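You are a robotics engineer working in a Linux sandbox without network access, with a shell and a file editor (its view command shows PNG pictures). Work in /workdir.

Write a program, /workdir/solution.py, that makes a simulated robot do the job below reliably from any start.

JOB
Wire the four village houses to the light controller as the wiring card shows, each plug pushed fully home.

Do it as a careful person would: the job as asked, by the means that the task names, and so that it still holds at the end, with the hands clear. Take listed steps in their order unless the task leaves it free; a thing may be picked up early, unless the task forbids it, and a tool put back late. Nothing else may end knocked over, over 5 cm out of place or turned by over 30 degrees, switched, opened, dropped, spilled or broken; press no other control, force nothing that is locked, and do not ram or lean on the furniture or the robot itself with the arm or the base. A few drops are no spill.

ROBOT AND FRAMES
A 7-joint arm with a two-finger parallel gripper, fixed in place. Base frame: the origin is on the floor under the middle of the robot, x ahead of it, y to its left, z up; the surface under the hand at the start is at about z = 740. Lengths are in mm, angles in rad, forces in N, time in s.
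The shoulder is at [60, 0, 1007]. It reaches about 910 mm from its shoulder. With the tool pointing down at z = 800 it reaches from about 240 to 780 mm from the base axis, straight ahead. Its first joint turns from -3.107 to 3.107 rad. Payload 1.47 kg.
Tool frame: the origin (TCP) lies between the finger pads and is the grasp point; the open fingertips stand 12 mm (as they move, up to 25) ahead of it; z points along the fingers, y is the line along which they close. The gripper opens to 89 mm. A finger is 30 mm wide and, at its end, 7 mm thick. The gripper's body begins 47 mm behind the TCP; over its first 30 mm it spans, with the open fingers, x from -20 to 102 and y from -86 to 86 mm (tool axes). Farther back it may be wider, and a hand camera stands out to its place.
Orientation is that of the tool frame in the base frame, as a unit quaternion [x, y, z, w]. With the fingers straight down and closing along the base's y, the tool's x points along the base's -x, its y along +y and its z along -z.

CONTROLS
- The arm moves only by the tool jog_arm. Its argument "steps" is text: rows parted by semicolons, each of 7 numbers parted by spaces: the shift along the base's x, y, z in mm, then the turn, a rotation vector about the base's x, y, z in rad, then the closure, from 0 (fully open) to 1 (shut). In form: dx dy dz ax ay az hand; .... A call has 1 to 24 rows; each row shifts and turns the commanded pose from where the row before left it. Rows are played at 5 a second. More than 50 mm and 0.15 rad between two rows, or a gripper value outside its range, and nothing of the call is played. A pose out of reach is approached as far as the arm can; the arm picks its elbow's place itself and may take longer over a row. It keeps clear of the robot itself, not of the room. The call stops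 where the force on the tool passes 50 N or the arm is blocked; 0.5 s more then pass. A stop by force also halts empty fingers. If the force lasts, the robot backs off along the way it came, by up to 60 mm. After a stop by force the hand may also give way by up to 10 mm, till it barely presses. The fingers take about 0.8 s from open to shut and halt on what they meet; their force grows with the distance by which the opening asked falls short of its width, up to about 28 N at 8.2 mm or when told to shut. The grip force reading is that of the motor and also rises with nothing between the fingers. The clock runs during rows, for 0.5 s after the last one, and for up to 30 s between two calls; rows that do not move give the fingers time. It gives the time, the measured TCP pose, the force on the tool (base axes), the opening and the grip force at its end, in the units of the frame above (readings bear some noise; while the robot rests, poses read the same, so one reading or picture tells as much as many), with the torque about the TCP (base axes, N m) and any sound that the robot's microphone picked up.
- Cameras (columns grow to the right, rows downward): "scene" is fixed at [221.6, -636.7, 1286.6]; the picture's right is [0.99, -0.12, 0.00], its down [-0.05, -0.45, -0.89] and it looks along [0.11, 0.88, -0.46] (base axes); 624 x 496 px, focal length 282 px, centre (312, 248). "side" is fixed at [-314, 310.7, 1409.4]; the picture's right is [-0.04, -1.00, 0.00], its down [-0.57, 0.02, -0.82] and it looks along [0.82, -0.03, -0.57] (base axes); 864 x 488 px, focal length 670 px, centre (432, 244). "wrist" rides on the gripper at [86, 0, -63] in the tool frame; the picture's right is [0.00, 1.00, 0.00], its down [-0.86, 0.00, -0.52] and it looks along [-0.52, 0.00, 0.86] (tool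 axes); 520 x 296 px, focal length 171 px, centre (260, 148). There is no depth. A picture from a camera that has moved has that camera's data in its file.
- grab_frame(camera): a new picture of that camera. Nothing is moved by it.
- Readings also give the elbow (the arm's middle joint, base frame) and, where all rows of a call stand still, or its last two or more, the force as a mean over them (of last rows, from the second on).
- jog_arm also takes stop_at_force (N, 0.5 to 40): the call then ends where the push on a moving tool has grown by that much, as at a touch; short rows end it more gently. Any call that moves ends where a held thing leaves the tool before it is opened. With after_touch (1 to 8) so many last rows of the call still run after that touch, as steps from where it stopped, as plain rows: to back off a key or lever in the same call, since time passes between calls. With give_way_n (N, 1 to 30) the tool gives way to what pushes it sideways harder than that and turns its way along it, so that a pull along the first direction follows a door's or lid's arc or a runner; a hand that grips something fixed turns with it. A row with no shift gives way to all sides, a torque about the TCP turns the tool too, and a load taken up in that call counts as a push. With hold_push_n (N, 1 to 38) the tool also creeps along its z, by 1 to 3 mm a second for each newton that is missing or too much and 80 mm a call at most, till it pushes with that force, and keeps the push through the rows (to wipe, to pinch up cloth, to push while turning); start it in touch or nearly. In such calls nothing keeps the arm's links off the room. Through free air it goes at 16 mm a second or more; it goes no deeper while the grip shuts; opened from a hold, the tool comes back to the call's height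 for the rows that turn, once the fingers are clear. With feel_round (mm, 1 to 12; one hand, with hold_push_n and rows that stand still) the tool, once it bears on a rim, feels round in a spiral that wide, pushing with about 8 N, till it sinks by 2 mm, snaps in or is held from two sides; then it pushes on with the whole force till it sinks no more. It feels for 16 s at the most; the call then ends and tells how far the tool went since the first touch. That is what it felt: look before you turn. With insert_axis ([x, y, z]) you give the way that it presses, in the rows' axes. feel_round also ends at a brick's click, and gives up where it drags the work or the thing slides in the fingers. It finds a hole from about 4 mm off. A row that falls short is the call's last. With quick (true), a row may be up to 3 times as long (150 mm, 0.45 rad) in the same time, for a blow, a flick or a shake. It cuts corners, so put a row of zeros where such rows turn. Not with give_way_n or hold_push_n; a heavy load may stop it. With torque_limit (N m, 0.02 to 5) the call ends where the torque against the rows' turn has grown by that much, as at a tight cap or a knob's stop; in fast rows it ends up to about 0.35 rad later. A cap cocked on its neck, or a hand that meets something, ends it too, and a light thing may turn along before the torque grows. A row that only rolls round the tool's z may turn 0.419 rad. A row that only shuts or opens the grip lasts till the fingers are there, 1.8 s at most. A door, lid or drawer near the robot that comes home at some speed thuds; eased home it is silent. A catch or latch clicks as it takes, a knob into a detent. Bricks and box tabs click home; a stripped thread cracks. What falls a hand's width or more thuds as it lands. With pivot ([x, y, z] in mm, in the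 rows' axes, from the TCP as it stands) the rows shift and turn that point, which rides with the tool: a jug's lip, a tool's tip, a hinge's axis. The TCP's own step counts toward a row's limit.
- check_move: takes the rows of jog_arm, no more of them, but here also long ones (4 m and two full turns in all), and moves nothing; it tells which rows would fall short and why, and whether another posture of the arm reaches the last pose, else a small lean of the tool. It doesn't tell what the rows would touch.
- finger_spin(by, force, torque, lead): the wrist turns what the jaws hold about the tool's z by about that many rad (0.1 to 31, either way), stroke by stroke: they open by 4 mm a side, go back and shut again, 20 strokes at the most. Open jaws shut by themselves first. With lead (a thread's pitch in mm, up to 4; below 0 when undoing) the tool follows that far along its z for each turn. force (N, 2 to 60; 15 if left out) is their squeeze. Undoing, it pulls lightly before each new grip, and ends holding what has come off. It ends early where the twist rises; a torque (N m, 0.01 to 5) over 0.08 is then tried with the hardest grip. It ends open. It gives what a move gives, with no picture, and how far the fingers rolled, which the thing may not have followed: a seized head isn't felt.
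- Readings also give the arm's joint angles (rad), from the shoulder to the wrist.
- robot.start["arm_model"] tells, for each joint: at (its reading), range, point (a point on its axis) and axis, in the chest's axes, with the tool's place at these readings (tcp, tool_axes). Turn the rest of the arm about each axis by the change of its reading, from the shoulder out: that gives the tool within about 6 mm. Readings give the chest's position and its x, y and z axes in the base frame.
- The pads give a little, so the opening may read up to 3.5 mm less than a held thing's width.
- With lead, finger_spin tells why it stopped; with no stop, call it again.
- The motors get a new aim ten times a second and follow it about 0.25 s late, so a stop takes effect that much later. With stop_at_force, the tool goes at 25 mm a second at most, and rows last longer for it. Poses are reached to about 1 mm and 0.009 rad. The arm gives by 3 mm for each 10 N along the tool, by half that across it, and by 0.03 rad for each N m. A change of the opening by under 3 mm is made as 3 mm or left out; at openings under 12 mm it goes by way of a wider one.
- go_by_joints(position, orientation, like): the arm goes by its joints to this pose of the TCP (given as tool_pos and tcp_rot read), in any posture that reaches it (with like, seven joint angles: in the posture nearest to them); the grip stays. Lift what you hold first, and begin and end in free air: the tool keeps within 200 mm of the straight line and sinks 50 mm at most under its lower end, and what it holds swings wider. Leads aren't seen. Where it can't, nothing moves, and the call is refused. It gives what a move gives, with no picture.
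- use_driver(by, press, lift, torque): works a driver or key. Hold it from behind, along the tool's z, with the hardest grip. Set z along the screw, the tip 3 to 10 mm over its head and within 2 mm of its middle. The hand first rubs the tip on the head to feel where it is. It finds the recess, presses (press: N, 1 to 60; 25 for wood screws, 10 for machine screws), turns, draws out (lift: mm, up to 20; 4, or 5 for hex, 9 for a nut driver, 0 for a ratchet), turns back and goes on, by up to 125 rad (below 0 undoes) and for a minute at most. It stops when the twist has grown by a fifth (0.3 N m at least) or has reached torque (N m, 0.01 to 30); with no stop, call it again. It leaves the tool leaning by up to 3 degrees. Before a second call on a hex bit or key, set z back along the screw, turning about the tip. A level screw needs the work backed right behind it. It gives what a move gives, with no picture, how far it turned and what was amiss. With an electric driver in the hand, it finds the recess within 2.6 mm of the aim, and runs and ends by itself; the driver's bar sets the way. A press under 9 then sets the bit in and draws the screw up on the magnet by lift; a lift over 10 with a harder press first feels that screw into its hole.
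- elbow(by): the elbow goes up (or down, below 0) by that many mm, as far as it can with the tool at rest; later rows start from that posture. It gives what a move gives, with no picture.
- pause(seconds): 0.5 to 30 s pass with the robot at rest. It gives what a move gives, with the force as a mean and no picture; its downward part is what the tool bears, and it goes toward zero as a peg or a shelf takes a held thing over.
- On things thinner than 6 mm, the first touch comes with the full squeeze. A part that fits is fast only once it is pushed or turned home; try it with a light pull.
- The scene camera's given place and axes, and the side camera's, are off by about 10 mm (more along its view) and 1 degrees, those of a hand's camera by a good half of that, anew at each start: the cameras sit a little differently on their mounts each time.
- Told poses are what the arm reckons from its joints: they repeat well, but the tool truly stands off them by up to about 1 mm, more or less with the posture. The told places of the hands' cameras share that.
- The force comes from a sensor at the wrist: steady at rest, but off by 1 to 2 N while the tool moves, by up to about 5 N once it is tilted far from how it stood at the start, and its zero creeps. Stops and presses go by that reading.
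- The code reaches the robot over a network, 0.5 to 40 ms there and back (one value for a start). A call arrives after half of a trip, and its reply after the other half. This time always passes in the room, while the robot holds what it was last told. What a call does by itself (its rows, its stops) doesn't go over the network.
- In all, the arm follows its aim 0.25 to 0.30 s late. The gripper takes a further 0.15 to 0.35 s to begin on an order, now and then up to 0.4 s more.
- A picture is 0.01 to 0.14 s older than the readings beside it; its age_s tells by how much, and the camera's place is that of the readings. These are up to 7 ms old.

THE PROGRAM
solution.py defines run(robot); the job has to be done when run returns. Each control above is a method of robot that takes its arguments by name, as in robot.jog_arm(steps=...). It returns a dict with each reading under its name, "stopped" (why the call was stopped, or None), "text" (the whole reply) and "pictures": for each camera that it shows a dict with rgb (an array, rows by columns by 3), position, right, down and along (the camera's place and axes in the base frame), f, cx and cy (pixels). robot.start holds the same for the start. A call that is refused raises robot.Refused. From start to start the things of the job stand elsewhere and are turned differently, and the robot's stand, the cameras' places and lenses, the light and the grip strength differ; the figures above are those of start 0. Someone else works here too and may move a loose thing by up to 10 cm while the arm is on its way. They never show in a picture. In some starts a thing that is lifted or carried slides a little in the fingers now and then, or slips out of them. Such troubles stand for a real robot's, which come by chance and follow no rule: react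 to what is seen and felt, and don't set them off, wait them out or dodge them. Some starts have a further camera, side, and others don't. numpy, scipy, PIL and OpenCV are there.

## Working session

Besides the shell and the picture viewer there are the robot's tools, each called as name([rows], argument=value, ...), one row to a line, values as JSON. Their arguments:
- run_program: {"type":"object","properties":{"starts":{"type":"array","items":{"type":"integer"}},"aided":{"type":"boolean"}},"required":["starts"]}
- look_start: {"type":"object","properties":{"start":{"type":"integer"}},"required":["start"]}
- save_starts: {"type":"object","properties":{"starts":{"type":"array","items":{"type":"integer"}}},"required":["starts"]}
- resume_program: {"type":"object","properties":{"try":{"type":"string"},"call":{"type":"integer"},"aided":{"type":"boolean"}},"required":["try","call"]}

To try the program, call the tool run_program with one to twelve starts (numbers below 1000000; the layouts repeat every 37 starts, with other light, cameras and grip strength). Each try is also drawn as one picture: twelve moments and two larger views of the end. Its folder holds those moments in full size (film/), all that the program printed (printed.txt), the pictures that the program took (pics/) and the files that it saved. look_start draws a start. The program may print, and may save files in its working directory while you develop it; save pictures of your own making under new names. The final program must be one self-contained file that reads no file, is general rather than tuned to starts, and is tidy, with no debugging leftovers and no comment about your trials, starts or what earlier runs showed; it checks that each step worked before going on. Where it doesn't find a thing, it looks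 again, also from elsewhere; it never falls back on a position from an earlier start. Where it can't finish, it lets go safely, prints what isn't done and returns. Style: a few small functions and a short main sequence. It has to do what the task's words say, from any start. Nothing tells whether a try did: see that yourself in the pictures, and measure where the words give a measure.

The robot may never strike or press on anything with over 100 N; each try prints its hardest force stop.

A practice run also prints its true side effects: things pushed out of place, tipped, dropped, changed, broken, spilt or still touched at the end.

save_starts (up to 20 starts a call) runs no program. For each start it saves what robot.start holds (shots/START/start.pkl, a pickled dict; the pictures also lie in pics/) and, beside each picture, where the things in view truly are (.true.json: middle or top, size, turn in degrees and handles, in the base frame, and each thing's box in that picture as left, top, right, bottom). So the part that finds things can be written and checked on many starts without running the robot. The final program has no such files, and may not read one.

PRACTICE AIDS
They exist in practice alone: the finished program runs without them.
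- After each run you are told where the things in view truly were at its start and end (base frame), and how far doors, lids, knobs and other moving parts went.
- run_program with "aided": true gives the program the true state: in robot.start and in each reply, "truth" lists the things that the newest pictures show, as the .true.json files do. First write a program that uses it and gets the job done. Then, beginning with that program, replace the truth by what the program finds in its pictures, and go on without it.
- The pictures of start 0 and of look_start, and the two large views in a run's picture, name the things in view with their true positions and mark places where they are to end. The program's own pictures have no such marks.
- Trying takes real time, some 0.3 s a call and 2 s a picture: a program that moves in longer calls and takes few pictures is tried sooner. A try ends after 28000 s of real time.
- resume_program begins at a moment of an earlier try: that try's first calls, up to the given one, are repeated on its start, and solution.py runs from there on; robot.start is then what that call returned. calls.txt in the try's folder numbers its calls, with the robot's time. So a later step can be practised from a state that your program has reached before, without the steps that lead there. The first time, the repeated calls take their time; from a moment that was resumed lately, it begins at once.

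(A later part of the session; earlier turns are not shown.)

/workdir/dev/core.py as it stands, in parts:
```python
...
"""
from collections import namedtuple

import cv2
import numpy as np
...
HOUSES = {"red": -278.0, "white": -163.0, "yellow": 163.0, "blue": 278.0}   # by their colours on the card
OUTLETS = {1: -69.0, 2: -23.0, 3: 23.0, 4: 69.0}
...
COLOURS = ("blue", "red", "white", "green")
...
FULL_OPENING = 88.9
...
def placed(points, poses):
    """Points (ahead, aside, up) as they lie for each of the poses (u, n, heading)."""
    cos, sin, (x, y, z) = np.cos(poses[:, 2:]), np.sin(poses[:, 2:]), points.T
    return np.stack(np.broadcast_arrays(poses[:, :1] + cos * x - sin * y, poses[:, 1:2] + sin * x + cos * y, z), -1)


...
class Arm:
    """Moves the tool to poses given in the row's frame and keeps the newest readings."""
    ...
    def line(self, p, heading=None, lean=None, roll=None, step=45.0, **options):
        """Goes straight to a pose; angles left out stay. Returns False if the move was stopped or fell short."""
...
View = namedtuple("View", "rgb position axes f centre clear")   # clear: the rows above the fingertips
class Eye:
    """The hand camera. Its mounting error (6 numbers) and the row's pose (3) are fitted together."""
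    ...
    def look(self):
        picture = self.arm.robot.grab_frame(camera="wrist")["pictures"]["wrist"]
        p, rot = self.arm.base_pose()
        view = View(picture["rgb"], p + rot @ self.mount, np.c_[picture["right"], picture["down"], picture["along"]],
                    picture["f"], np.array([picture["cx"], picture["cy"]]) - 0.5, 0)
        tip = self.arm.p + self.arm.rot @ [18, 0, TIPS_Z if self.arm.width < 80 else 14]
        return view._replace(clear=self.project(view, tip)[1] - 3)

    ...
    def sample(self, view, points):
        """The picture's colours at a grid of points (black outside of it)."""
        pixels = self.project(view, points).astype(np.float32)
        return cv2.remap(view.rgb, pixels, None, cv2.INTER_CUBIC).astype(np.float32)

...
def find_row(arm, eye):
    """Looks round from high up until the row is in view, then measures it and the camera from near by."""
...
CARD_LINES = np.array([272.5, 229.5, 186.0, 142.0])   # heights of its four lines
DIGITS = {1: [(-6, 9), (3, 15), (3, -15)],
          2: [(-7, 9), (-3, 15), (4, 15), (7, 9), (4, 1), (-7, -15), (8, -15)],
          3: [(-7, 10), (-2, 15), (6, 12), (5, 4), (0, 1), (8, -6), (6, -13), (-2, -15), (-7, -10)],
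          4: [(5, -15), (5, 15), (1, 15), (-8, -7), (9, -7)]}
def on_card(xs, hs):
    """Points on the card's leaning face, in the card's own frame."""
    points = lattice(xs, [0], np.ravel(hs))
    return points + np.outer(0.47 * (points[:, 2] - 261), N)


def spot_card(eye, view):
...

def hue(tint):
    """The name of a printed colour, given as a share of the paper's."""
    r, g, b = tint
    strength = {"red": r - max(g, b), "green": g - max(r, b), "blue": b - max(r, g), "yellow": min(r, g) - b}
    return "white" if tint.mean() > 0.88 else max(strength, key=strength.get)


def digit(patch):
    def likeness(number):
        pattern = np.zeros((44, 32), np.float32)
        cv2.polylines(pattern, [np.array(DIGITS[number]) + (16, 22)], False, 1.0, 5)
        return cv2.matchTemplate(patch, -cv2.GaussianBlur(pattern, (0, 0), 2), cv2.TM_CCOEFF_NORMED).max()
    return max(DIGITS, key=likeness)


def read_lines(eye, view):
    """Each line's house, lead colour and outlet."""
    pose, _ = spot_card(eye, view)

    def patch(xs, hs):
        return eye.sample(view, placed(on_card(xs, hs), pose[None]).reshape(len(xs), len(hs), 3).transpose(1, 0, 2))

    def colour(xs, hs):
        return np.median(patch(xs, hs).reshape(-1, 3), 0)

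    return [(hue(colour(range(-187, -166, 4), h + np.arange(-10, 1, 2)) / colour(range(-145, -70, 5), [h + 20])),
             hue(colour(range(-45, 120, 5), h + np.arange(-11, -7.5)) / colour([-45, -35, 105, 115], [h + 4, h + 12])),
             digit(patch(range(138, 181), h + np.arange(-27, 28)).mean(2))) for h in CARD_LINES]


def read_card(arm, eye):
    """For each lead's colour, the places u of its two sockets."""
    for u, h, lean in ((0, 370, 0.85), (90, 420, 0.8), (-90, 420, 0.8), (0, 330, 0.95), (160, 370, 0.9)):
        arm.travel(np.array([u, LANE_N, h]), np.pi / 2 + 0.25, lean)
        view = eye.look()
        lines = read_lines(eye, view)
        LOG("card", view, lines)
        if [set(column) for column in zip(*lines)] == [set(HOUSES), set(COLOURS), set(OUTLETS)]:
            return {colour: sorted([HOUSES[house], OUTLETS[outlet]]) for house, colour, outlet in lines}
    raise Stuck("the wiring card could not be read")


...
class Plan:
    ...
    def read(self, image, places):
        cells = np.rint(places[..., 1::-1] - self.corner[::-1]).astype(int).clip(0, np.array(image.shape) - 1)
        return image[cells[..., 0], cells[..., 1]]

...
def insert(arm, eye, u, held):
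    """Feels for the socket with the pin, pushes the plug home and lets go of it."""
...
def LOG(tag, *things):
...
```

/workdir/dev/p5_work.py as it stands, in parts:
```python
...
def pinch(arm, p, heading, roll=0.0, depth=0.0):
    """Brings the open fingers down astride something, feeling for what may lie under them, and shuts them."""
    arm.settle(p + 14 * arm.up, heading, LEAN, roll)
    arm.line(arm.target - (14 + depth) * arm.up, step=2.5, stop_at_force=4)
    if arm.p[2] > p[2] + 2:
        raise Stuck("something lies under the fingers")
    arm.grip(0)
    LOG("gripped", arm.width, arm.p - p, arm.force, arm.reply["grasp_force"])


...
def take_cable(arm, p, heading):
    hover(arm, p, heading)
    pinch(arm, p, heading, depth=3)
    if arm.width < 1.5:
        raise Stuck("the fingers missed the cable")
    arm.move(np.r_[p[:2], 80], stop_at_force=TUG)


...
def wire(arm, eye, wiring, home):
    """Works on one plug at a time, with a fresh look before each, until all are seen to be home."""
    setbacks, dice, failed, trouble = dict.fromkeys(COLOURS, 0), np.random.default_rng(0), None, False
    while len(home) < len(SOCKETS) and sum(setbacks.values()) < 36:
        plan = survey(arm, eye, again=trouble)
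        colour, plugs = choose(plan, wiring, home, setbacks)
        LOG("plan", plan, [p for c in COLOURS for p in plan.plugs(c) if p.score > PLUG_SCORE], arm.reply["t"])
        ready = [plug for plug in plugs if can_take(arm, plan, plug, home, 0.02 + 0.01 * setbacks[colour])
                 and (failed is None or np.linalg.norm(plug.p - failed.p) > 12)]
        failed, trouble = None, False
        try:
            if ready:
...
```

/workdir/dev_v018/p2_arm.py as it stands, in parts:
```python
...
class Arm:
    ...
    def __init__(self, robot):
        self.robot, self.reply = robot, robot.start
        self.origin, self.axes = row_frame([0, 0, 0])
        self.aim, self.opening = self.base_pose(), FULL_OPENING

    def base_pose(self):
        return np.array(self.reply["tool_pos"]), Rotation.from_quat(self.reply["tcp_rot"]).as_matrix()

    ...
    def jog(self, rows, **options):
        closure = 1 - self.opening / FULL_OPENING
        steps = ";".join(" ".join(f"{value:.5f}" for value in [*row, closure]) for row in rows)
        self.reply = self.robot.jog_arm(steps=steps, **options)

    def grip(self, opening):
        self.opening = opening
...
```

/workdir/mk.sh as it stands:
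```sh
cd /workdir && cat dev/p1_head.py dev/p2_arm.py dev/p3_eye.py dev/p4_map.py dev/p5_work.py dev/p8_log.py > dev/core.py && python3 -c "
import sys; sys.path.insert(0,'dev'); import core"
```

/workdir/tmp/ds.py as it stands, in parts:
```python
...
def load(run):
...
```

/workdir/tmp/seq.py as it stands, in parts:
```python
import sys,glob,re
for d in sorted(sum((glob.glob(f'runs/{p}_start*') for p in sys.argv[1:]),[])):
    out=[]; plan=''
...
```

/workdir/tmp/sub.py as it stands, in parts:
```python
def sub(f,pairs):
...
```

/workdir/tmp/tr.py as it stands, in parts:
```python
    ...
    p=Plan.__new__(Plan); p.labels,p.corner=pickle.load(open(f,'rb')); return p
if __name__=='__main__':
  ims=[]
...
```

```bash
cd /workdir && python3 - <<'EOF'
import pickle,subprocess,re,numpy as np
np.set_printoptions(precision=2,suppress=True,linewidth=200)
L=pickle.load(open('runs/019_start732/calls.pkl','rb'))
for i,(n,kw,r) in enumerate(L):
    if n=='jog_arm' and not isinstance(r,str) and 'out of reach' in r['text'] and r['grip_width']<15:
        print(i+1,re.search(r'out of reach.*?\)',r['text']).group(0))
        for j in range(i-5,i+1):
            if 'steps' in L[j][1]: print('   ',j+1,np.array(L[j][2]['tool_pos']),np.array(L[j][2]['joint angles']))
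EOF
```

```text
250 out of reach, approached as far as the arm can: row 1 (row 1: joint 1, 7 at its end (1 is at the shoulder)
    245 [433.1 273.6 767.1] [ 2.62 -0.89 -1.94  2.11 -0.93  1.    1.28]
    246 [433.  273.6 767. ] [ 2.62 -0.89 -1.94  2.11 -0.93  1.    1.29]
    247 [433.  273.4 845.6] [ 2.51 -0.79 -1.74  2.09 -0.78  1.14  1.22]
    248 [194.9 357.3 845.7] [ 2.82 -1.09 -1.4   2.44 -1.22  1.39 -0.91]
    249 [ 67.1 402.4 844.8] [ 3.06 -0.91 -1.45  2.47 -1.14  1.06 -2.35]
    250 [ 66.7 422.  835.5] [ 3.04 -0.06 -1.49  2.51 -0.13  0.52 -3.06]
252 out of reach, approached as far as the arm can: row 8 (row 8: joint 1, 7 at its end (1 is at the shoulder)
    247 [433.  273.4 845.6] [ 2.51 -0.79 -1.74  2.09 -0.78  1.14  1.22]
    248 [194.9 357.3 845.7] [ 2.82 -1.09 -1.4   2.44 -1.22  1.39 -0.91]
    249 [ 67.1 402.4 844.8] [ 3.06 -0.91 -1.45  2.47 -1.14  1.06 -2.35]
    250 [ 66.7 422.  835.5] [ 3.04 -0.06 -1.49  2.51 -0.13  0.52 -3.06]
    251 [ 66.4 405.3 835.1] [ 2.79 -0.16 -1.26  2.56 -0.29  0.53 -2.95]
    252 [ 66.6 402.3 813. ] [ 3.06 -0.05 -1.52  2.59 -0.11  0.43 -3.08]
291 out of reach, approached as far as the arm can: row 1 (row 1: joint 1, 7 at its end (1 is at the shoulder)
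    286 [ 42.8 374.1 780.9] [ 1.27  0.03  0.34  2.69 -0.09  0.31 -2.9 ]
    287 [ 43.1 374.4 768. ] [ 1.27  0.08  0.33  2.69 -0.16  0.27 -2.85]
    288 [ 43.2 374.2 766.9] [ 1.26  0.08  0.33  2.69 -0.17  0.26 -2.86]
    289 [ 42.5 373.9 845. ] [ 1.29 -0.19  0.35  2.66  0.09  0.55 -3.04]
    290 [ 66.9 404.3 845.5] [ 2.27 -0.11 -0.73  2.56 -0.14  0.55 -3.06]
    291 [ 66.8 423.4 836.2] [ 3.08 -0.06 -1.54  2.5  -0.11  0.53 -3.08]
293 out of reach, approached as far as the arm can: row 7 (row 7: joint 1, 7 at its end (1 is at the shoulder)
    288 [ 43.2 374.2 766.9] [ 1.26  0.08  0.33  2.69 -0.17  0.26 -2.86]
    289 [ 42.5 373.9 845. ] [ 1.29 -0.19  0.35  2.66  0.09  0.55 -3.04]
    290 [ 66.9 404.3 845.5] [ 2.27 -0.11 -0.73  2.56 -0.14  0.55 -3.06]
    291 [ 66.8 423.4 836.2] [ 3.08 -0.06 -1.54  2.5  -0.11  0.53 -3.08]
    292 [ 66.8 404.2 835.7] [ 2.77 -0.17 -1.24  2.56 -0.3   0.54 -2.94]
    293 [ 66.5 403.1 814. ] [ 3.06 -0.06 -1.52  2.59 -0.13  0.43 -3.06]
524 out of reach, approached as far as the arm can: row 1 (row 1: joint 1, 7 at its end (1 is at the shoulder)
    519 [334.7 376.5 768. ] [ 2.86 -1.01 -1.8   2.21 -1.34  1.1  -1.37]
    520 [334.6 376.5 768. ] [ 2.86 -1.01 -1.8   2.22 -1.34  1.1  -1.37]
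    521 [335.1 376.3 844.9] [ 2.76 -0.93 -1.6   2.2  -1.17  1.2  -1.46]
    522 [310.3 395.8 845. ] [ 2.98 -0.56 -1.92  2.11 -0.53  0.98  1.25]
    523 [297.9 406.2 845. ] [ 3.02 -0.29 -2.    2.3  -0.34  0.64  2.83]
    524 [297.9 431.1 832.4] [ 3.06 -0.51 -1.98  2.2  -0.64  0.71  3.06]
526 out of reach, approached as far as the arm can: row 11 (row 11: joint 1, 7 at its end (1 is at the shoulder)
    521 [335.1 376.3 844.9] [ 2.76 -0.93 -1.6   2.2  -1.17  1.2  -1.46]
    522 [310.3 395.8 845. ] [ 2.98 -0.56 -1.92  2.11 -0.53  0.98  1.25]
    523 [297.9 406.2 845. ] [ 3.02 -0.29 -2.    2.3  -0.34  0.64  2.83]
    524 [297.9 431.1 832.4] [ 3.06 -0.51 -1.98  2.2  -0.64  0.71  3.06]
    525 [297.7 405.3 831.5] [ 2.93 -0.46 -1.9   2.29 -0.61  0.68  3.01]
    526 [298.2 404.6 795.1] [ 3.06 -0.51 -2.07  2.3  -0.69  0.59  3.07]
566 out of reach, approached as far as the arm can: row 1 (row 1: joint 1, 7 at its end (1 is at the shoulder)
    561 [-11.6 356.6 767.2] [1.4  0.05 0.36 2.73 0.11 0.25 2.65]
    562 [-11.6 356.6 767.2] [1.4  0.05 0.36 2.73 0.11 0.25 2.65]
    563 [-12.  356.3 844.9] [ 1.47 -0.22  0.3   2.69  0.21  0.56  2.58]
    564 [ 31.  383.2 844.7] [ 1.5  -0.01  0.17  2.42 -0.07  0.85 -0.4 ]
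    565 [ 68.  404.7 844.6] [ 2.28 -0.11 -0.74  2.56 -0.14  0.55 -3.06]
    566 [ 67.7 423.2 835.8] [ 3.08 -0.05 -1.54  2.5  -0.11  0.52 -3.08]
568 out of reach, approached as far as the arm can: row 7 (row 7: joint 1, 7 at its end (1 is at the shoulder)
    563 [-12.  356.3 844.9] [ 1.47 -0.22  0.3   2.69  0.21  0.56  2.58]
    564 [ 31.  383.2 844.7] [ 1.5  -0.01  0.17  2.42 -0.07  0.85 -0.4 ]
    565 [ 68.  404.7 844.6] [ 2.28 -0.11 -0.74  2.56 -0.14  0.55 -3.06]
    566 [ 67.7 423.2 835.8] [ 3.08 -0.05 -1.54  2.5  -0.11  0.52 -3.08]
    567 [ 67.  405.  835.3] [ 2.77 -0.16 -1.24  2.56 -0.3   0.53 -2.94]
    568 [ 67.6 403.3 814.3] [ 3.02 -0.06 -1.48  2.59 -0.13  0.43 -3.06]
```

```bash
cd /workdir && ls tmp/*.py | tr '\n' ' '; ls runs/019_start108/pics | head -30 | tr '\n' ' '; cat runs/019_start108/pics/$(ls runs/019_start108/pics | grep json | tail -1); cat dev/p9_data.py; cat tmp/sub.py
```

```text
tmp/assemble.py tmp/ba0.py tmp/c1.py tmp/c2.py tmp/calls.py tmp/ds.py tmp/ev.py tmp/fin.py tmp/fin2.py tmp/fin3.py tmp/final.py tmp/find.py tmp/full.py tmp/geo.py tmp/held.py tmp/iktest.py tmp/kin.py tmp/mont.py tmp/mont2.py tmp/ov.py tmp/pl.py tmp/plans.py tmp/plug.py tmp/pull.py tmp/reach.py tmp/rowerr.py tmp/seq.py tmp/show.py tmp/sub.py tmp/touch.py tmp/tr.py tmp/v1.py tmp/v2.py tmp/v3.py tmp/v4.py 000_scene.json 000_scene.png 000_side.json 000_side.png 000_wrist.json 000_wrist.png 003_wrist.json 003_wrist.png 005_wrist.json 005_wrist.png 009_wrist.json 009_wrist.png 014_wrist.json 014_wrist.png 019_wrist.json 019_wrist.png 024_wrist.json 024_wrist.png 026_wrist.json 026_wrist.png 028_wrist.json 028_wrist.png 031_wrist.json 031_wrist.png 033_wrist.json 033_wrist.png 035_wrist.json 035_wrist.png 042_wrist.json 042_wrist.png {"position": [227.9, 539.6, 1020.3], "right":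 [-0.7102, -0.704, 0.0], "down": [-0.684, 0.69, 0.2367], "along": [-0.1667, 0.1681, -0.9715], "f": 170.9, "cx": 260.0, "cy": 148.0, "age_s": 0.029}

def view_from(arm, eye, camera, lean=-0.3):
    heading = np.pi if arm.reply["joint angles"][6] > 0 else 0.0
    p = np.asarray(camera, float) - attitude(heading, lean) @ eye.mount
    arm.travel(p, heading, lean)
    return eye.look()

def run(robot):
    arm = Arm(robot); eye = Eye(arm)
    find_row(arm, eye)
    print('fit', np.round(eye.fit * [1,1,1,1e3,1e3,1e3,1,1,57.296], 1).tolist(), [len(s[1]) for s in eye.sightings])
    views = [view_from(arm, eye, [u, -150, 270]) for u in (330, 110, -110, -330)]
    arm.travel(np.array([0, -110, 280.]), np.pi / 2 + 0.25, 0.75)
    card = eye.look()
    import pickle
    pickle.dump(dict(fit=eye.fit, views=[tuple(v) for v in views], card=tuple(card), sight=[(tuple(v),a,b) for v,a,b in eye.sightings], truth=robot.truths), open('data.pkl', 'wb'))
def sub(f,pairs):
    s=open(f).read()
    for a,b in pairs:
        if isinstance(a,tuple):
            i=s.index(a[0]); j=s.index(a[1],i); s=s[:i]+b+s[j:]; continue
        assert s.count(a)==1,(f,a,s.count(a))
        s=s.replace(a,b)
    open(f,'w').write(s)
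```

```bash
cd /workdir && cat > tmp/replay.py <<'EOF'
import pickle,json,numpy as np,cv2
class Replay:
    class Refused(Exception): pass
    def __init__(s,d):
        s.d=d; s.L=pickle.load(open(d+'/calls.pkl','rb')); s.g=[i for i,c in enumerate(s.L) if c[0]=='grab_frame']; s.k=0
        s.start=dict(s.state(),pictures={'wrist':s.pic()})
    def state(s):
        i=s.g[s.k]
        while s.L[i][0]=='grab_frame' or isinstance(s.L[i][2],str): i-=1
        return dict(s.L[i][2],stopped=None,text='')
    def pic(s):
        b=s.d+'/pics/%03d_wrist'%(s.g[s.k]+1); p=json.load(open(b+'.json')); p['rgb']=np.ascontiguousarray(cv2.imread(b+'.png')[:,:,::-1]); return p
    def grab_frame(s,camera): p=s.pic(); s.k+=1; return {'pictures':{'wrist':p}}
    def jog_arm(s,**kw): return s.state()
    elbow=go_by_joints=jog_arm
EOF
cat > tmp/card.py <<'EOF'
import sys,glob; sys.path[:0]=['tmp','dev']
from replay import *
import core; core.LOG=lambda *a:None
from multiprocessing import Pool
def one(d):
    try:
        r=Replay(d); arm=core.Arm(r); eye=core.Eye(arm); core.find_row(arm,eye)
        arm.reply=r.state(); v=eye.look(); return d,eye.fit,eye.mount,tuple(v)
    except Exception as e: return d,None,repr(e),None
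if __name__=='__main__':
    with Pool(8) as p: out=p.map(one,sorted(sum((glob.glob(f'runs/{p}_start*') for p in sys.argv[1:]),[])))
    print([(o[0],o[2]) for o in out if o[1] is None]); pickle.dump([o for o in out if o[1] is not None],open('tmp/cards.pkl','wb'))
EOF
nproc; time python3 tmp/card.py 015 016 017 018 019
cat > tmp/card2.py <<'EOF'
import sys,pickle,numpy as np; sys.path[:0]=['tmp','dev']
import core; core.LOG=lambda *a:None
np.set_printoptions(precision=2)
T=[]; old=core.hue
def hue(t,*a): T[-1].append(t); return old(t,*a)
core.hue=hue; seen=set()
for d,fit,mount,v in pickle.load(open('tmp/cards.pkl','rb')):
    s=d.split('start')[1]
    if s in seen: continue
    seen.add(s); eye=core.Eye.__new__(core.Eye); eye.fit=fit; T.append([]); l=core.read_lines(eye,core.View(*v))
    t=np.array(T[-1]); print(s.rjust(4),'W',t[1],'G',t[3],'R',t[5],'B',t[7],'| w',t[2],'y',t[4], '' if l==[('red','white',2),('white','green',4),('yellow','red',1),('blue','blue',3)] else l)
EOF
python3 tmp/card2.py
```

```text
2
[('runs/015_start39', "FileNotFoundError(2, 'No such file or directory')"), ('runs/015_start57', "FileNotFoundError(2, 'No such file or directory')"), ('runs/016_start100', "FileNotFoundError(2, 'No such file or directory')"), ('runs/016_start74', "FileNotFoundError(2, 'No such file or directory')"), ('runs/016_start77', "FileNotFoundError(2, 'No such file or directory')"), ('runs/016_start79', "FileNotFoundError(2, 'No such file or directory')"), ('runs/016_start81', "FileNotFoundError(2, 'No such file or directory')"), ('runs/016_start82', "FileNotFoundError(2, 'No such file or directory')"), ('runs/016_start86', "FileNotFoundError(2, 'No such file or directory')"), ('runs/016_start89', "FileNotFoundError(2, 'No such file or directory')"), ('runs/016_start90',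 "FileNotFoundError(2, 'No such file or directory')"), ('runs/016_start95', "FileNotFoundError(2, 'No such file or directory')"), ('runs/016_start97', "FileNotFoundError(2, 'No such file or directory')"), ('runs/016_start99', "FileNotFoundError(2, 'No such file or directory')"), ('runs/017_start100', "FileNotFoundError(2, 'No such file or directory')"), ('runs/017_start74', "FileNotFoundError(2, 'No such file or directory')"), ('runs/017_start75', "FileNotFoundError(2, 'No such file or directory')"), ('runs/017_start78', "FileNotFoundError(2, 'No such file or directory')"), ('runs/017_start80', "FileNotFoundError(2, 'No such file or directory')"), ('runs/017_start82', "FileNotFoundError(2, 'No such file or directory')"), ('runs/017_start83', "FileNotFoundError(2, 'No such file or directory')"), ('runs/017_start85', "FileNotFoundError(2, 'No such file or directory')"), ('runs/017_start87', "FileNotFoundError(2, 'No such file or directory')"), ('runs/017_start90', "FileNotFoundError(2, 'No such file or directory')"), ('runs/017_start97', "FileNotFoundError(2, 'No such file or directory')"), ('runs/017_start99', "FileNotFoundError(2, 'No such file or directory')"), ('runs/018_start394', "FileNotFoundError(2, 'No such file or directory')"), ('runs/018_start417', "FileNotFoundError(2, 'No such file or directory')"), ('runs/018_start458', "FileNotFoundError(2, 'No such file or directory')"), ('runs/018_start498', "FileNotFoundError(2, 'No such file or directory')"), ('runs/018_start536', "FileNotFoundError(2, 'No such file or directory')"), ('runs/018_start574', "FileNotFoundError(2, 'No such file or directory')"), ('runs/018_start614', "FileNotFoundError(2, 'No such file or directory')"), ('runs/018_start656', "FileNotFoundError(2, 'No such file or directory')"), ('runs/018_start694',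 "FileNotFoundError(2, 'No such file or directory')"), ('runs/018_start732', "FileNotFoundError(2, 'No such file or directory')"), ('runs/018_start770', "FileNotFoundError(2, 'No such file or directory')"), ('runs/018_start87', "FileNotFoundError(2, 'No such file or directory')"), ('runs/019_start105', "FileNotFoundError(2, 'No such file or directory')"), ('runs/019_start106', "FileNotFoundError(2, 'No such file or directory')"), ('runs/019_start107', "FileNotFoundError(2, 'No such file or directory')"), ('runs/019_start108', "FileNotFoundError(2, 'No such file or directory')"), ('runs/019_start109', "FileNotFoundError(2, 'No such file or directory')"), ('runs/019_start110', "FileNotFoundError(2, 'No such file or directory')"), ('runs/019_start394', "FileNotFoundError(2, 'No such file or directory')"), ('runs/019_start417', "FileNotFoundError(2, 'No such file or directory')"), ('runs/019_start574', "FileNotFoundError(2, 'No such file or directory')"), ('runs/019_start732', "FileNotFoundError(2, 'No such file or directory')"), ('runs/019_start75', "FileNotFoundError(2, 'No such file or directory')"), ('runs/019_start85', "FileNotFoundError(2, 'No such file or directory')")]
real	0m11.542s
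user	0m19.846s
sys	0m2.616s
```

```bash
cd /workdir && grep -n grab runs/019_start108/calls.txt | head -8; ls runs/019_start106/pics | wc -l; ls runs/019_start106/pics | head -20 | tr '\n' ' '; python3 - <<'EOF'
import pickle
L=pickle.load(open('runs/019_start108/calls.pkl','rb')); print([i+1 for i,c in enumerate(L) if c[0]=='grab_frame'])
EOF
```

```text
3:3 2.5 s grab_frame
5:5 4.2 s grab_frame
8:8 7.8 s grab_frame
12:12 12.3 s grab_frame
16:16 21.6 s grab_frame
20:20 25.3 s grab_frame
22:22 27.3 s grab_frame
24:24 28.6 s grab_frame
592
000_scene.json 000_scene.png 000_side.json 000_side.png 000_wrist.json 000_wrist.png 003_wrist.json 003_wrist.png 006_wrist.json 006_wrist.png 009_wrist.json 009_wrist.png 014_wrist.json 014_wrist.png 019_wrist.json 019_wrist.png 024_wrist.json 024_wrist.png 026_wrist.json 026_wrist.png [3, 5, 8, 12, 16, 20, 22, 24, 26, 28, 30, 35, 39, 43, 45]
```

```bash
cd /workdir && python3 - <<'EOF'
import sys; sys.path.insert(0,'tmp')
from sub import sub
sub('tmp/replay.py',[("b=s.d+'/pics/%03d_wrist'%(s.g[s.k]+1);","b=s.files[s.k][:-4];"),("s.k=0\n","s.k=0\n        import glob,re; s.files=sorted(glob.glob(d+'/pics/*_wrist.png'),key=lambda f:int(f.split('/')[-1].split('_')[0]))[1:]; assert len(s.files)==len(s.g),(len(s.files),len(s.g))\n")])
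sub('tmp/card.py',[("Pool(8)","Pool(2)"),("print([(o[0],o[2]) for o in out if o[1] is None]);","print([(o[0],o[2]) for o in out if o[1] is None][:4]);")])
EOF
time python3 tmp/card.py 016 017 018 019; python3 tmp/card2.py
```

```text
[]
 100 W [1.09 1.11 1.16] G [0.43 0.52 0.4 ] R [0.68 0.38 0.35] B [0.34 0.39 0.59] | w [1.1  1.1  1.13] y [1.03 0.83 0.29] 
  74 W [1.04 1.05 1.09] G [0.59 0.63 0.56] R [0.75 0.56 0.54] B [0.53 0.54 0.7 ] | w [1.08 1.08 1.11] y [1.05 0.85 0.3 ] 
  77 W [1.14 1.16 1.23] G [0.37 0.44 0.34] R [0.61 0.29 0.29] B [0.29 0.33 0.52] | w [1.11 1.11 1.12] y [1.07 0.88 0.3 ] 
  79 W [1.11 1.14 1.18] G [0.33 0.45 0.32] R [0.65 0.35 0.33] B [0.35 0.42 0.6 ] | w [1.12 1.12 1.15] y [1.07 0.88 0.31] 
  81 W [1.13 1.14 1.18] G [0.44 0.52 0.42] R [0.63 0.37 0.35] B [0.34 0.37 0.55] | w [1.1  1.12 1.14] y [1.06 0.87 0.31] 
  82 W [1.13 1.15 1.21] G [0.33 0.44 0.3 ] R [0.6  0.28 0.25] B [0.27 0.33 0.53] | w [1.12 1.12 1.14] y [1.07 0.88 0.31] 
  86 W [1.16 1.19 1.23] G [0.32 0.43 0.28] R [0.61 0.29 0.26] B [0.27 0.34 0.54] | w [1.09 1.09 1.11] y [1.05 0.85 0.31] 
  89 W [1.06 1.07 1.11] G [0.55 0.61 0.54] R [0.72 0.51 0.5 ] B [0.49 0.51 0.69] | w [1.12 1.12 1.14] y [1.07 0.87 0.31] 
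  90 W [1.06 1.07 1.11] G [0.55 0.6  0.52] R [0.72 0.5  0.48] B [0.47 0.49 0.66] | w [1.11 1.1  1.13] y [1.06 0.87 0.31] 
  95 W [1.05 1.06 1.11] G [0.55 0.61 0.54] R [0.71 0.51 0.5 ] B [0.49 0.51 0.68] | w [1.13 1.13 1.16] y [1.07 0.86 0.31] 
  97 W [1.08 1.09 1.14] G [0.49 0.57 0.47] R [0.72 0.47 0.44] B [0.42 0.46 0.64] | w [1.11 1.12 1.13] y [1.07 0.87 0.3 ] 
  99 W [1.07 1.09 1.13] G [0.53 0.59 0.5 ] R [0.7  0.49 0.47] B [0.46 0.48 0.63] | w [1.11 1.12 1.14] y [1.06 0.87 0.32] 
  75 W [1.1  1.12 1.15] G [0.5  0.55 0.46] R [0.68 0.46 0.43] B [0.44 0.45 0.6 ] | w [1.12 1.12 1.15] y [1.06 0.87 0.31] 
  78 W [1.15 1.18 1.22] G [0.4  0.5  0.37] R [0.62 0.35 0.33] B [0.33 0.37 0.55] | w [1.11 1.12 1.12] y [1.07 0.89 0.33] [('red', 'white', 4), ('white', 'green', 4), ('yellow', 'red', 1), ('blue', 'blue', 3)]
  80 W [1.16 1.18 1.25] G [0.34 0.45 0.32] R [0.58 0.28 0.26] B [0.27 0.33 0.53] | w [1.12 1.15 1.16] y [1.09 0.88 0.31] 
  83 W [1.14 1.17 1.21] G [0.34 0.46 0.35] R [0.59 0.3  0.29] B [0.27 0.35 0.57] | w [1.11 1.13 1.14] y [1.07 0.87 0.31] 
  85 W [1.05 1.06 1.1 ] G [0.37 0.47 0.33] R [0.59 0.24 0.21] B [0.25 0.31 0.52] | w [1.09 1.09 1.11] y [1.04 0.85 0.3 ] 
  87 W [1.11 1.13 1.17] G [0.44 0.5  0.37] R [0.64 0.36 0.32] B [0.35 0.37 0.54] | w [1.1  1.09 1.12] y [1.07 0.87 0.29] [('red', 'white', 2), ('white', 'yellow', 4), ('yellow', 'red', 1), ('blue', 'blue', 3)]
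 394 W [1.08 1.09 1.15] G [0.55 0.59 0.51] R [0.71 0.5  0.47] B [0.48 0.49 0.64] | w [1.11 1.11 1.13] y [1.07 0.88 0.3 ] 
 417 W [1.05 1.07 1.1 ] G [0.42 0.52 0.39] R [0.63 0.32 0.3 ] B [0.3  0.36 0.56] | w [1.11 1.11 1.13] y [1.07 0.87 0.31] 
 458 W [1.09 1.11 1.14] G [0.55 0.61 0.54] R [0.71 0.51 0.5 ] B [0.47 0.5  0.66] | w [1.1  1.1  1.12] y [1.05 0.87 0.32] 
 498 W [1.08 1.1  1.16] G [0.51 0.57 0.48] R [0.71 0.47 0.45] B [0.45 0.47 0.65] | w [1.07 1.07 1.09] y [1.03 0.84 0.29] 
 536 W [1.07 1.09 1.12] G [0.55 0.59 0.5 ] R [0.72 0.51 0.48] B [0.49 0.5  0.65] | w [1.1  1.11 1.13] y [1.06 0.87 0.32] [('red', 'white', 2), ('white', 'yellow', 4), ('yellow', 'red', 1), ('blue', 'blue', 3)]
 574 W [1.03 1.05 1.08] G [0.62 0.66 0.61] R [0.75 0.58 0.58] B [0.54 0.57 0.71] | w [1.11 1.11 1.14] y [1.07 0.88 0.33] 
 614 W [1.03 1.03 1.06] G [0.66 0.69 0.64] R [0.79 0.62 0.61] B [0.6  0.61 0.74] | w [1.1  1.09 1.12] y [1.07 0.87 0.31] 
 656 W [1.1  1.12 1.17] G [0.41 0.52 0.39] R [0.64 0.34 0.31] B [0.31 0.37 0.58] | w [1.11 1.12 1.14] y [1.07 0.88 0.31] 
 694 W [1.05 1.08 1.11] G [0.57 0.62 0.55] R [0.73 0.52 0.51] B [0.49 0.51 0.67] | w [1.12 1.11 1.14] y [1.08 0.89 0.32] 
 732 W [1.06 1.07 1.11] G [0.58 0.62 0.56] R [0.72 0.53 0.51] B [0.49 0.51 0.66] | w [1.11 1.12 1.14] y [1.07 0.88 0.32] 
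 770 W [1.11 1.13 1.18] G [0.43 0.51 0.4 ] R [0.64 0.39 0.36] B [0.36 0.39 0.58] | w [1.1  1.11 1.12] y [1.09 0.89 0.32] 
 105 W [1.02 1.03 1.06] G [0.65 0.69 0.63] R [0.77 0.62 0.61] B [0.59 0.6  0.72] | w [1.11 1.12 1.14] y [1.06 0.88 0.33] 
 106 W [1.1  1.11 1.17] G [0.38 0.49 0.34] R [0.61 0.29 0.25] B [0.28 0.34 0.55] | w [1.1  1.1  1.11] y [1.05 0.85 0.28] 
 107 W [1.14 1.16 1.21] G [0.4  0.48 0.36] R [0.64 0.34 0.31] B [0.32 0.37 0.56] | w [1.09 1.08 1.1 ] y [1.05 0.86 0.3 ] 
 108 W [1.1  1.12 1.17] G [0.5  0.55 0.44] R [0.69 0.45 0.41] B [0.45 0.44 0.6 ] | w [1.1  1.11 1.11] y [1.06 0.87 0.29] [('red', 'white', 2), ('white', 'yellow', 4), ('yellow', 'red', 1), ('blue', 'blue', 3)]
 109 W [1.07 1.08 1.13] G [0.6  0.64 0.58] R [0.74 0.57 0.55] B [0.54 0.55 0.68] | w [1.11 1.12 1.14] y [1.07 0.88 0.31] 
 110 W [1.08 1.1  1.13] G [0.39 0.5  0.38] R [0.6  0.31 0.29] B [0.28 0.35 0.55] | w [1.09 1.09 1.12] y [1.05 0.86 0.3 ] 
real	0m18.711s
user	0m33.262s
sys	0m2.823s
```

```bash
cd /workdir && python3 - <<'EOF'
import sys; sys.path.insert(0,'tmp')
from sub import sub
sub('dev/p1_head.py',[("from collections import namedtuple\n","from collections import namedtuple\nfrom itertools import permutations\n")])
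sub('dev/p3_eye.py',[(("def hue(tint):","def read_lines"),'''def hues(tint):
    """How much a printed colour, given as a share of the paper's, looks like each named one."""
    r, g, b = tint
    return {"red": r - max(g, b), "green": g - max(r, b), "blue": b - max(r, g), "yellow": min(r, g) - b,
            "white": tint.min() - 0.85}


def digits(patch):
    """How much a printed sign looks like each digit."""
    def likeness(strokes):
        pattern = np.zeros((44, 32), np.float32)
        cv2.polylines(pattern, [np.array(strokes) + (16, 22)], False, 1.0, 5)
        return cv2.matchTemplate(patch, -cv2.GaussianBlur(pattern, (0, 0), 2), cv2.TM_CCOEFF_NORMED).max()
    return {number: likeness(strokes) for number, strokes in DIGITS.items()}


def read_column(names, likenesses):
    """The order of the names that suits a column's four entries best, or None if another is nearly as good."""
    ranking = sorted((sum(likeness[name] for likeness, name in zip(likenesses, order)), order)
                     for order in permutations(names))
    LOG("margin", ranking[-1][0] - ranking[-2][0], ranking[-1][0])
    return ranking[-1][1] if ranking[-1][0] - ranking[-2][0] > 0.1 else None


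'''),
(("def read_lines","def read_card"),'''def read_columns(eye, view):
    """The card's houses, lead colours and outlets, line by line."""
    pose, _ = spot_card(eye, view)

    def patch(xs, hs):
        return eye.sample(view, placed(on_card(xs, hs), pose[None]).reshape(len(xs), len(hs), 3).transpose(1, 0, 2))

    def colour(xs, hs):
        return np.median(patch(xs, hs).reshape(-1, 3), 0) + 1

    houses = [colour(range(-187, -166, 4), h + np.arange(-10, 1, 2)) / colour(range(-145, -70, 5), [h + 20])
              for h in CARD_LINES]
    leads = [colour(range(-45, 120, 5), h + np.arange(-11, -7.5)) / colour([-45, -35, 105, 115], [h + 4, h + 12])
             for h in CARD_LINES]
    numbers = [patch(range(138, 181), h + np.arange(-27, 28)).mean(2) for h in CARD_LINES]
    return (read_column(HOUSES, [*map(hues, houses)]), read_column(COLOURS, [*map(hues, leads)]),
            read_column(OUTLETS, [*map(digits, numbers)]))


'''),
('''        lines = read_lines(eye, view)
        LOG("card", view, lines)
        if [set(column) for column in zip(*lines)] == [set(HOUSES), set(COLOURS), set(OUTLETS)]:
            return {colour: sorted([HOUSES[house], OUTLETS[outlet]]) for house, colour, outlet in lines}
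''','''        columns = read_columns(eye, view)
        LOG("card", view, columns)
        if all(columns):
            return {colour: sorted([HOUSES[house], OUTLETS[outlet]]) for house, colour, outlet in zip(*columns)}
''')])
EOF
sh mk.sh; cat > tmp/card2.py <<'EOF'
import sys,pickle,numpy as np; sys.path[:0]=['tmp','dev']
import core
T=[]; core.LOG=lambda tag,*a:T.append('%.2f/%.2f'%a); seen=set()
spot=core.spot_card
def sp(e,v): p,s=spot(e,v); T.append('%s %.2f'%(np.round(p,2),s)); return p,s
core.spot_card=sp
for d,fit,mount,v in pickle.load(open('tmp/cards.pkl','rb')):
    s=d.split('start')[1]
    if s in seen: continue
    seen.add(s); eye=core.Eye.__new__(core.Eye); eye.fit=fit; T.clear(); l=core.read_columns(eye,core.View(*v))
    print(s.rjust(4),*T, '' if l==(('red','white','yellow','blue'),('white','green','red','blue'),(2,4,1,3)) else l)
EOF
python3 tmp/card2.py
```

```text
 100 [120.7 238.8   0.1] 0.82 0.83/1.57 0.60/0.82 0.35/3.68 
  74 [ -0.1 239.4   0.1] 0.77 0.78/1.53 0.43/0.58 0.34/3.81 
  77 [-63.1 248.8  -0. ] 0.82 0.83/1.50 0.55/0.85 0.34/3.61 
  79 [-58.1 275.6  -0. ] 0.83 0.85/1.64 0.63/0.86 0.34/3.49 
  81 [-29.5 277.9   0. ] 0.81 0.84/1.60 0.54/0.79 0.35/3.65 
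  82 [-60.6 268.1  -0.1] 0.82 0.85/1.62 0.63/0.90 0.34/3.56 
  86 [-38.1 242.1   0.1] 0.82 0.83/1.49 0.65/0.94 0.35/3.52 
  89 [-26.1 245.7  -0.1] 0.78 0.80/1.60 0.48/0.65 0.35/3.77 
  90 [ 30.1 233.4  -0. ] 0.79 0.80/1.56 0.46/0.64 0.32/3.71 
  95 [ 11.9 256.2  -0.1] 0.79 0.78/1.58 0.46/0.62 0.35/3.78 
  97 [ 88.  241.3  -0.1] 0.80 0.84/1.62 0.53/0.74 0.35/3.73 
  99 [-57.1 254.5  -0. ] 0.77 0.81/1.59 0.43/0.62 0.36/3.74 
  75 [-64.7 282.3  -0. ] 0.78 0.79/1.59 0.45/0.67 0.36/3.71 
  78 [-61.5 282.    0. ] 0.79 0.87/1.61 0.59/0.85 0.12/2.77 
  80 [-25.3 275.5  -0.1] 0.83 0.83/1.64 0.64/0.91 0.36/3.56 
  83 [ 45.4 266.6  -0. ] 0.83 0.84/1.62 0.66/0.91 0.36/3.57 
  85 [ 14.3 259.3   0.1] 0.84 0.83/1.58 0.65/0.86 0.36/3.51 
  87 [-74.1 265.4   0.1] 0.80 0.84/1.47 0.52/0.77 0.36/3.67 
 394 [-73.4 250.3   0.1] 0.77 0.78/1.36 0.42/0.62 0.36/3.79 
 417 [-11.4 258.4  -0. ] 0.84 0.83/1.60 0.62/0.81 0.33/3.60 
 458 [ 57.6 286.5  -0. ] 0.79 0.79/1.53 0.43/0.65 0.36/3.75 
 498 [ 93.5 241.1   0.1] 0.79 0.79/1.51 0.50/0.70 0.35/3.74 
 536 [ 99.1 270.3   0.1] 0.78 0.82/1.58 0.43/0.62 0.32/3.76 
 574 [-36.5 255.4  -0.1] 0.77 0.79/1.54 0.39/0.54 0.35/3.81 
 614 [-74.3 234.5   0.1] 0.75 0.80/1.41 0.35/0.50 0.34/3.84 
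 656 [  3.5 253.8  -0.1] 0.83 0.82/1.60 0.65/0.87 0.34/3.64 
 694 [-11.6 262.6  -0.1] 0.78 0.80/1.56 0.44/0.62 0.35/3.75 
 732 [-97.3 247.2   0.1] 0.77 0.83/1.58 0.41/0.59 0.33/3.77 
 770 [-84.7 251.9   0. ] 0.80 0.78/1.37 0.57/0.78 0.34/3.65 
 105 [ -1.8 276.6  -0.1] 0.75 0.78/1.54 0.33/0.48 0.32/3.84 
 106 [ 75.5 267.5   0.1] 0.83 0.85/1.63 0.67/0.89 0.34/3.58 
 107 [ 15.4 250.2   0.1] 0.82 0.83/1.57 0.59/0.86 0.37/3.63 
 108 [ 12.2 262.    0.1] 0.80 0.86/1.63 0.47/0.69 0.36/3.75 
 109 [ 10.9 291.4   0. ] 0.77 0.80/1.57 0.36/0.55 0.33/3.78 
 110 [-56.1 256.9   0.1] 0.82 0.84/1.56 0.63/0.83 0.36/3.57 
```

```bash
cd /workdir && python3 - <<'EOF'
import sys; sys.path.insert(0,'tmp')
from sub import sub
sub('dev/p3_eye.py',[("ranking[-2][0] > 0.1 else","ranking[-2][0] > 0.2 else")])
sub('dev/p2_arm.py',[("        self.aim, self.opening = self.base_pose(), FULL_OPENING\n","        self.aim, self.opening = self.base_pose(), FULL_OPENING\n        self.lowest = np.inf   # the lowest height reached so far: that of the table, as the arm reckons it\n"),
("        self.reply = self.robot.jog_arm(steps=steps, **options)\n","        self.reply = self.robot.jog_arm(steps=steps, **options)\n        self.lowest = min(self.lowest, self.p[2])\n")])
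sub('dev/p5_work.py',[("    if arm.p[2] > p[2] + 2:\n","    if arm.p[2] > max(p[2], arm.lowest) + 2:\n"),("depth=3)","depth=4)"),("sum(setbacks.values()) < 36","sum(setbacks.values()) < 60")])
EOF
sh mk.sh; cat > tmp/judge.py <<'EOF'
import sys,glob,re
for d in sorted(sum((glob.glob(f'runs/{p}_start*') for p in sys.argv[1:]),[])): print(d, open(d+'/printed.txt').read()[-200:].replace('\n',' | '))
EOF
python3 -c "
for s in (143,145,111,113,116,118,123,127,131,132,134,136): print(s,s%37,end='; ')"; ls runs/019_start106
```

```text
143 32; 145 34; 111 0; 113 2; 116 5; 118 7; 123 12; 127 16; 131 20; 132 21; 134 23; 136 25; 001_card.png
002_plan.pkl
002_plan.png
003_close.pkl
003_close.png
004_inhand.png
005_plan.pkl
005_plan.png
006_plan.pkl
006_plan.png
007_close.pkl
007_close.png
008_inhand.png
009_plan.pkl
009_plan.png
010_seats.pkl
010_seats.png
011_plan.pkl
011_plan.png
012_seats.pkl
012_seats.png
013_plan.pkl
013_plan.png
014_seats.pkl
014_seats.png
015_plan.pkl
015_plan.png
016_seats.pkl
016_seats.png
017_plan.pkl
017_plan.png
018_seats.pkl
018_seats.png
019_plan.pkl
019_plan.png
020_seats.pkl
020_seats.png
021_plan.pkl
021_plan.png
022_plan.pkl
022_plan.png
023_close.pkl
023_close.png
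024_inhand.png
025_plan.pkl
025_plan.png
026_close.pkl
026_close.png
027_inhand.png
028_plan.pkl
028_plan.png
029_close.pkl
029_close.png
030_inhand.png
031_plan.pkl
031_plan.png
032_close.pkl
032_close.png
033_inhand.png
034_plan.pkl
034_plan.png
035_seats.pkl
035_seats.png
036_plan.pkl
036_plan.png
037_seats.pkl
037_seats.png
038_plan.pkl
038_plan.png
039_seats.pkl
039_seats.png
040_plan.pkl
040_plan.png
041_seats.pkl
041_seats.png
042_plan.pkl
042_plan.png
043_seats.pkl
043_seats.png
044_plan.pkl
044_plan.png
045_seats.pkl
045_seats.png
046_plan.pkl
046_plan.png
047_seats.pkl
047_seats.png
048_plan.pkl
048_plan.png
049_seats.pkl
049_seats.png
050_plan.pkl
050_plan.png
051_seats.pkl
051_seats.png
052_plan.pkl
052_plan.png
053_seats.pkl
053_seats.png
054_plan.pkl
054_plan.png
055_seats.pkl
055_seats.png
056_plan.pkl
056_plan.png
057_seats.pkl
057_seats.png
058_plan.pkl
058_plan.png
059_seats.pkl
059_seats.png
060_plan.pkl
060_plan.png
061_seats.pkl
061_seats.png
062_plan.pkl
062_plan.png
063_seats.pkl
063_seats.png
064_plan.pkl
064_plan.png
065_seats.pkl
065_seats.png
066_plan.pkl
066_plan.png
067_seats.pkl
067_seats.png
068_plan.pkl
068_plan.png
069_seats.pkl
069_seats.png
070_plan.pkl
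070_plan.png
071_seats.pkl
071_seats.png
072_plan.pkl
072_plan.png
073_seats.pkl
073_seats.png
074_plan.pkl
074_plan.png
075_seats.pkl
075_seats.png
076_plan.pkl
076_plan.png
077_seats.pkl
077_seats.png
078_plan.pkl
078_plan.png
079_seats.pkl
079_seats.png
080_plan.pkl
080_plan.png
081_seats.pkl
081_seats.png
082_plan.pkl
082_plan.png
083_seats.pkl
083_seats.png
084_plan.pkl
084_plan.png
085_seats.pkl
085_seats.png
086_plan.pkl
086_plan.png
087_seats.pkl
087_seats.png
088_plan.pkl
088_plan.png
089_seats.pkl
089_seats.png
090_plan.pkl
090_plan.png
calls.pkl
calls.txt
film
film.png
final.pkl
log.txt
pics
printed.txt
solution.py
```

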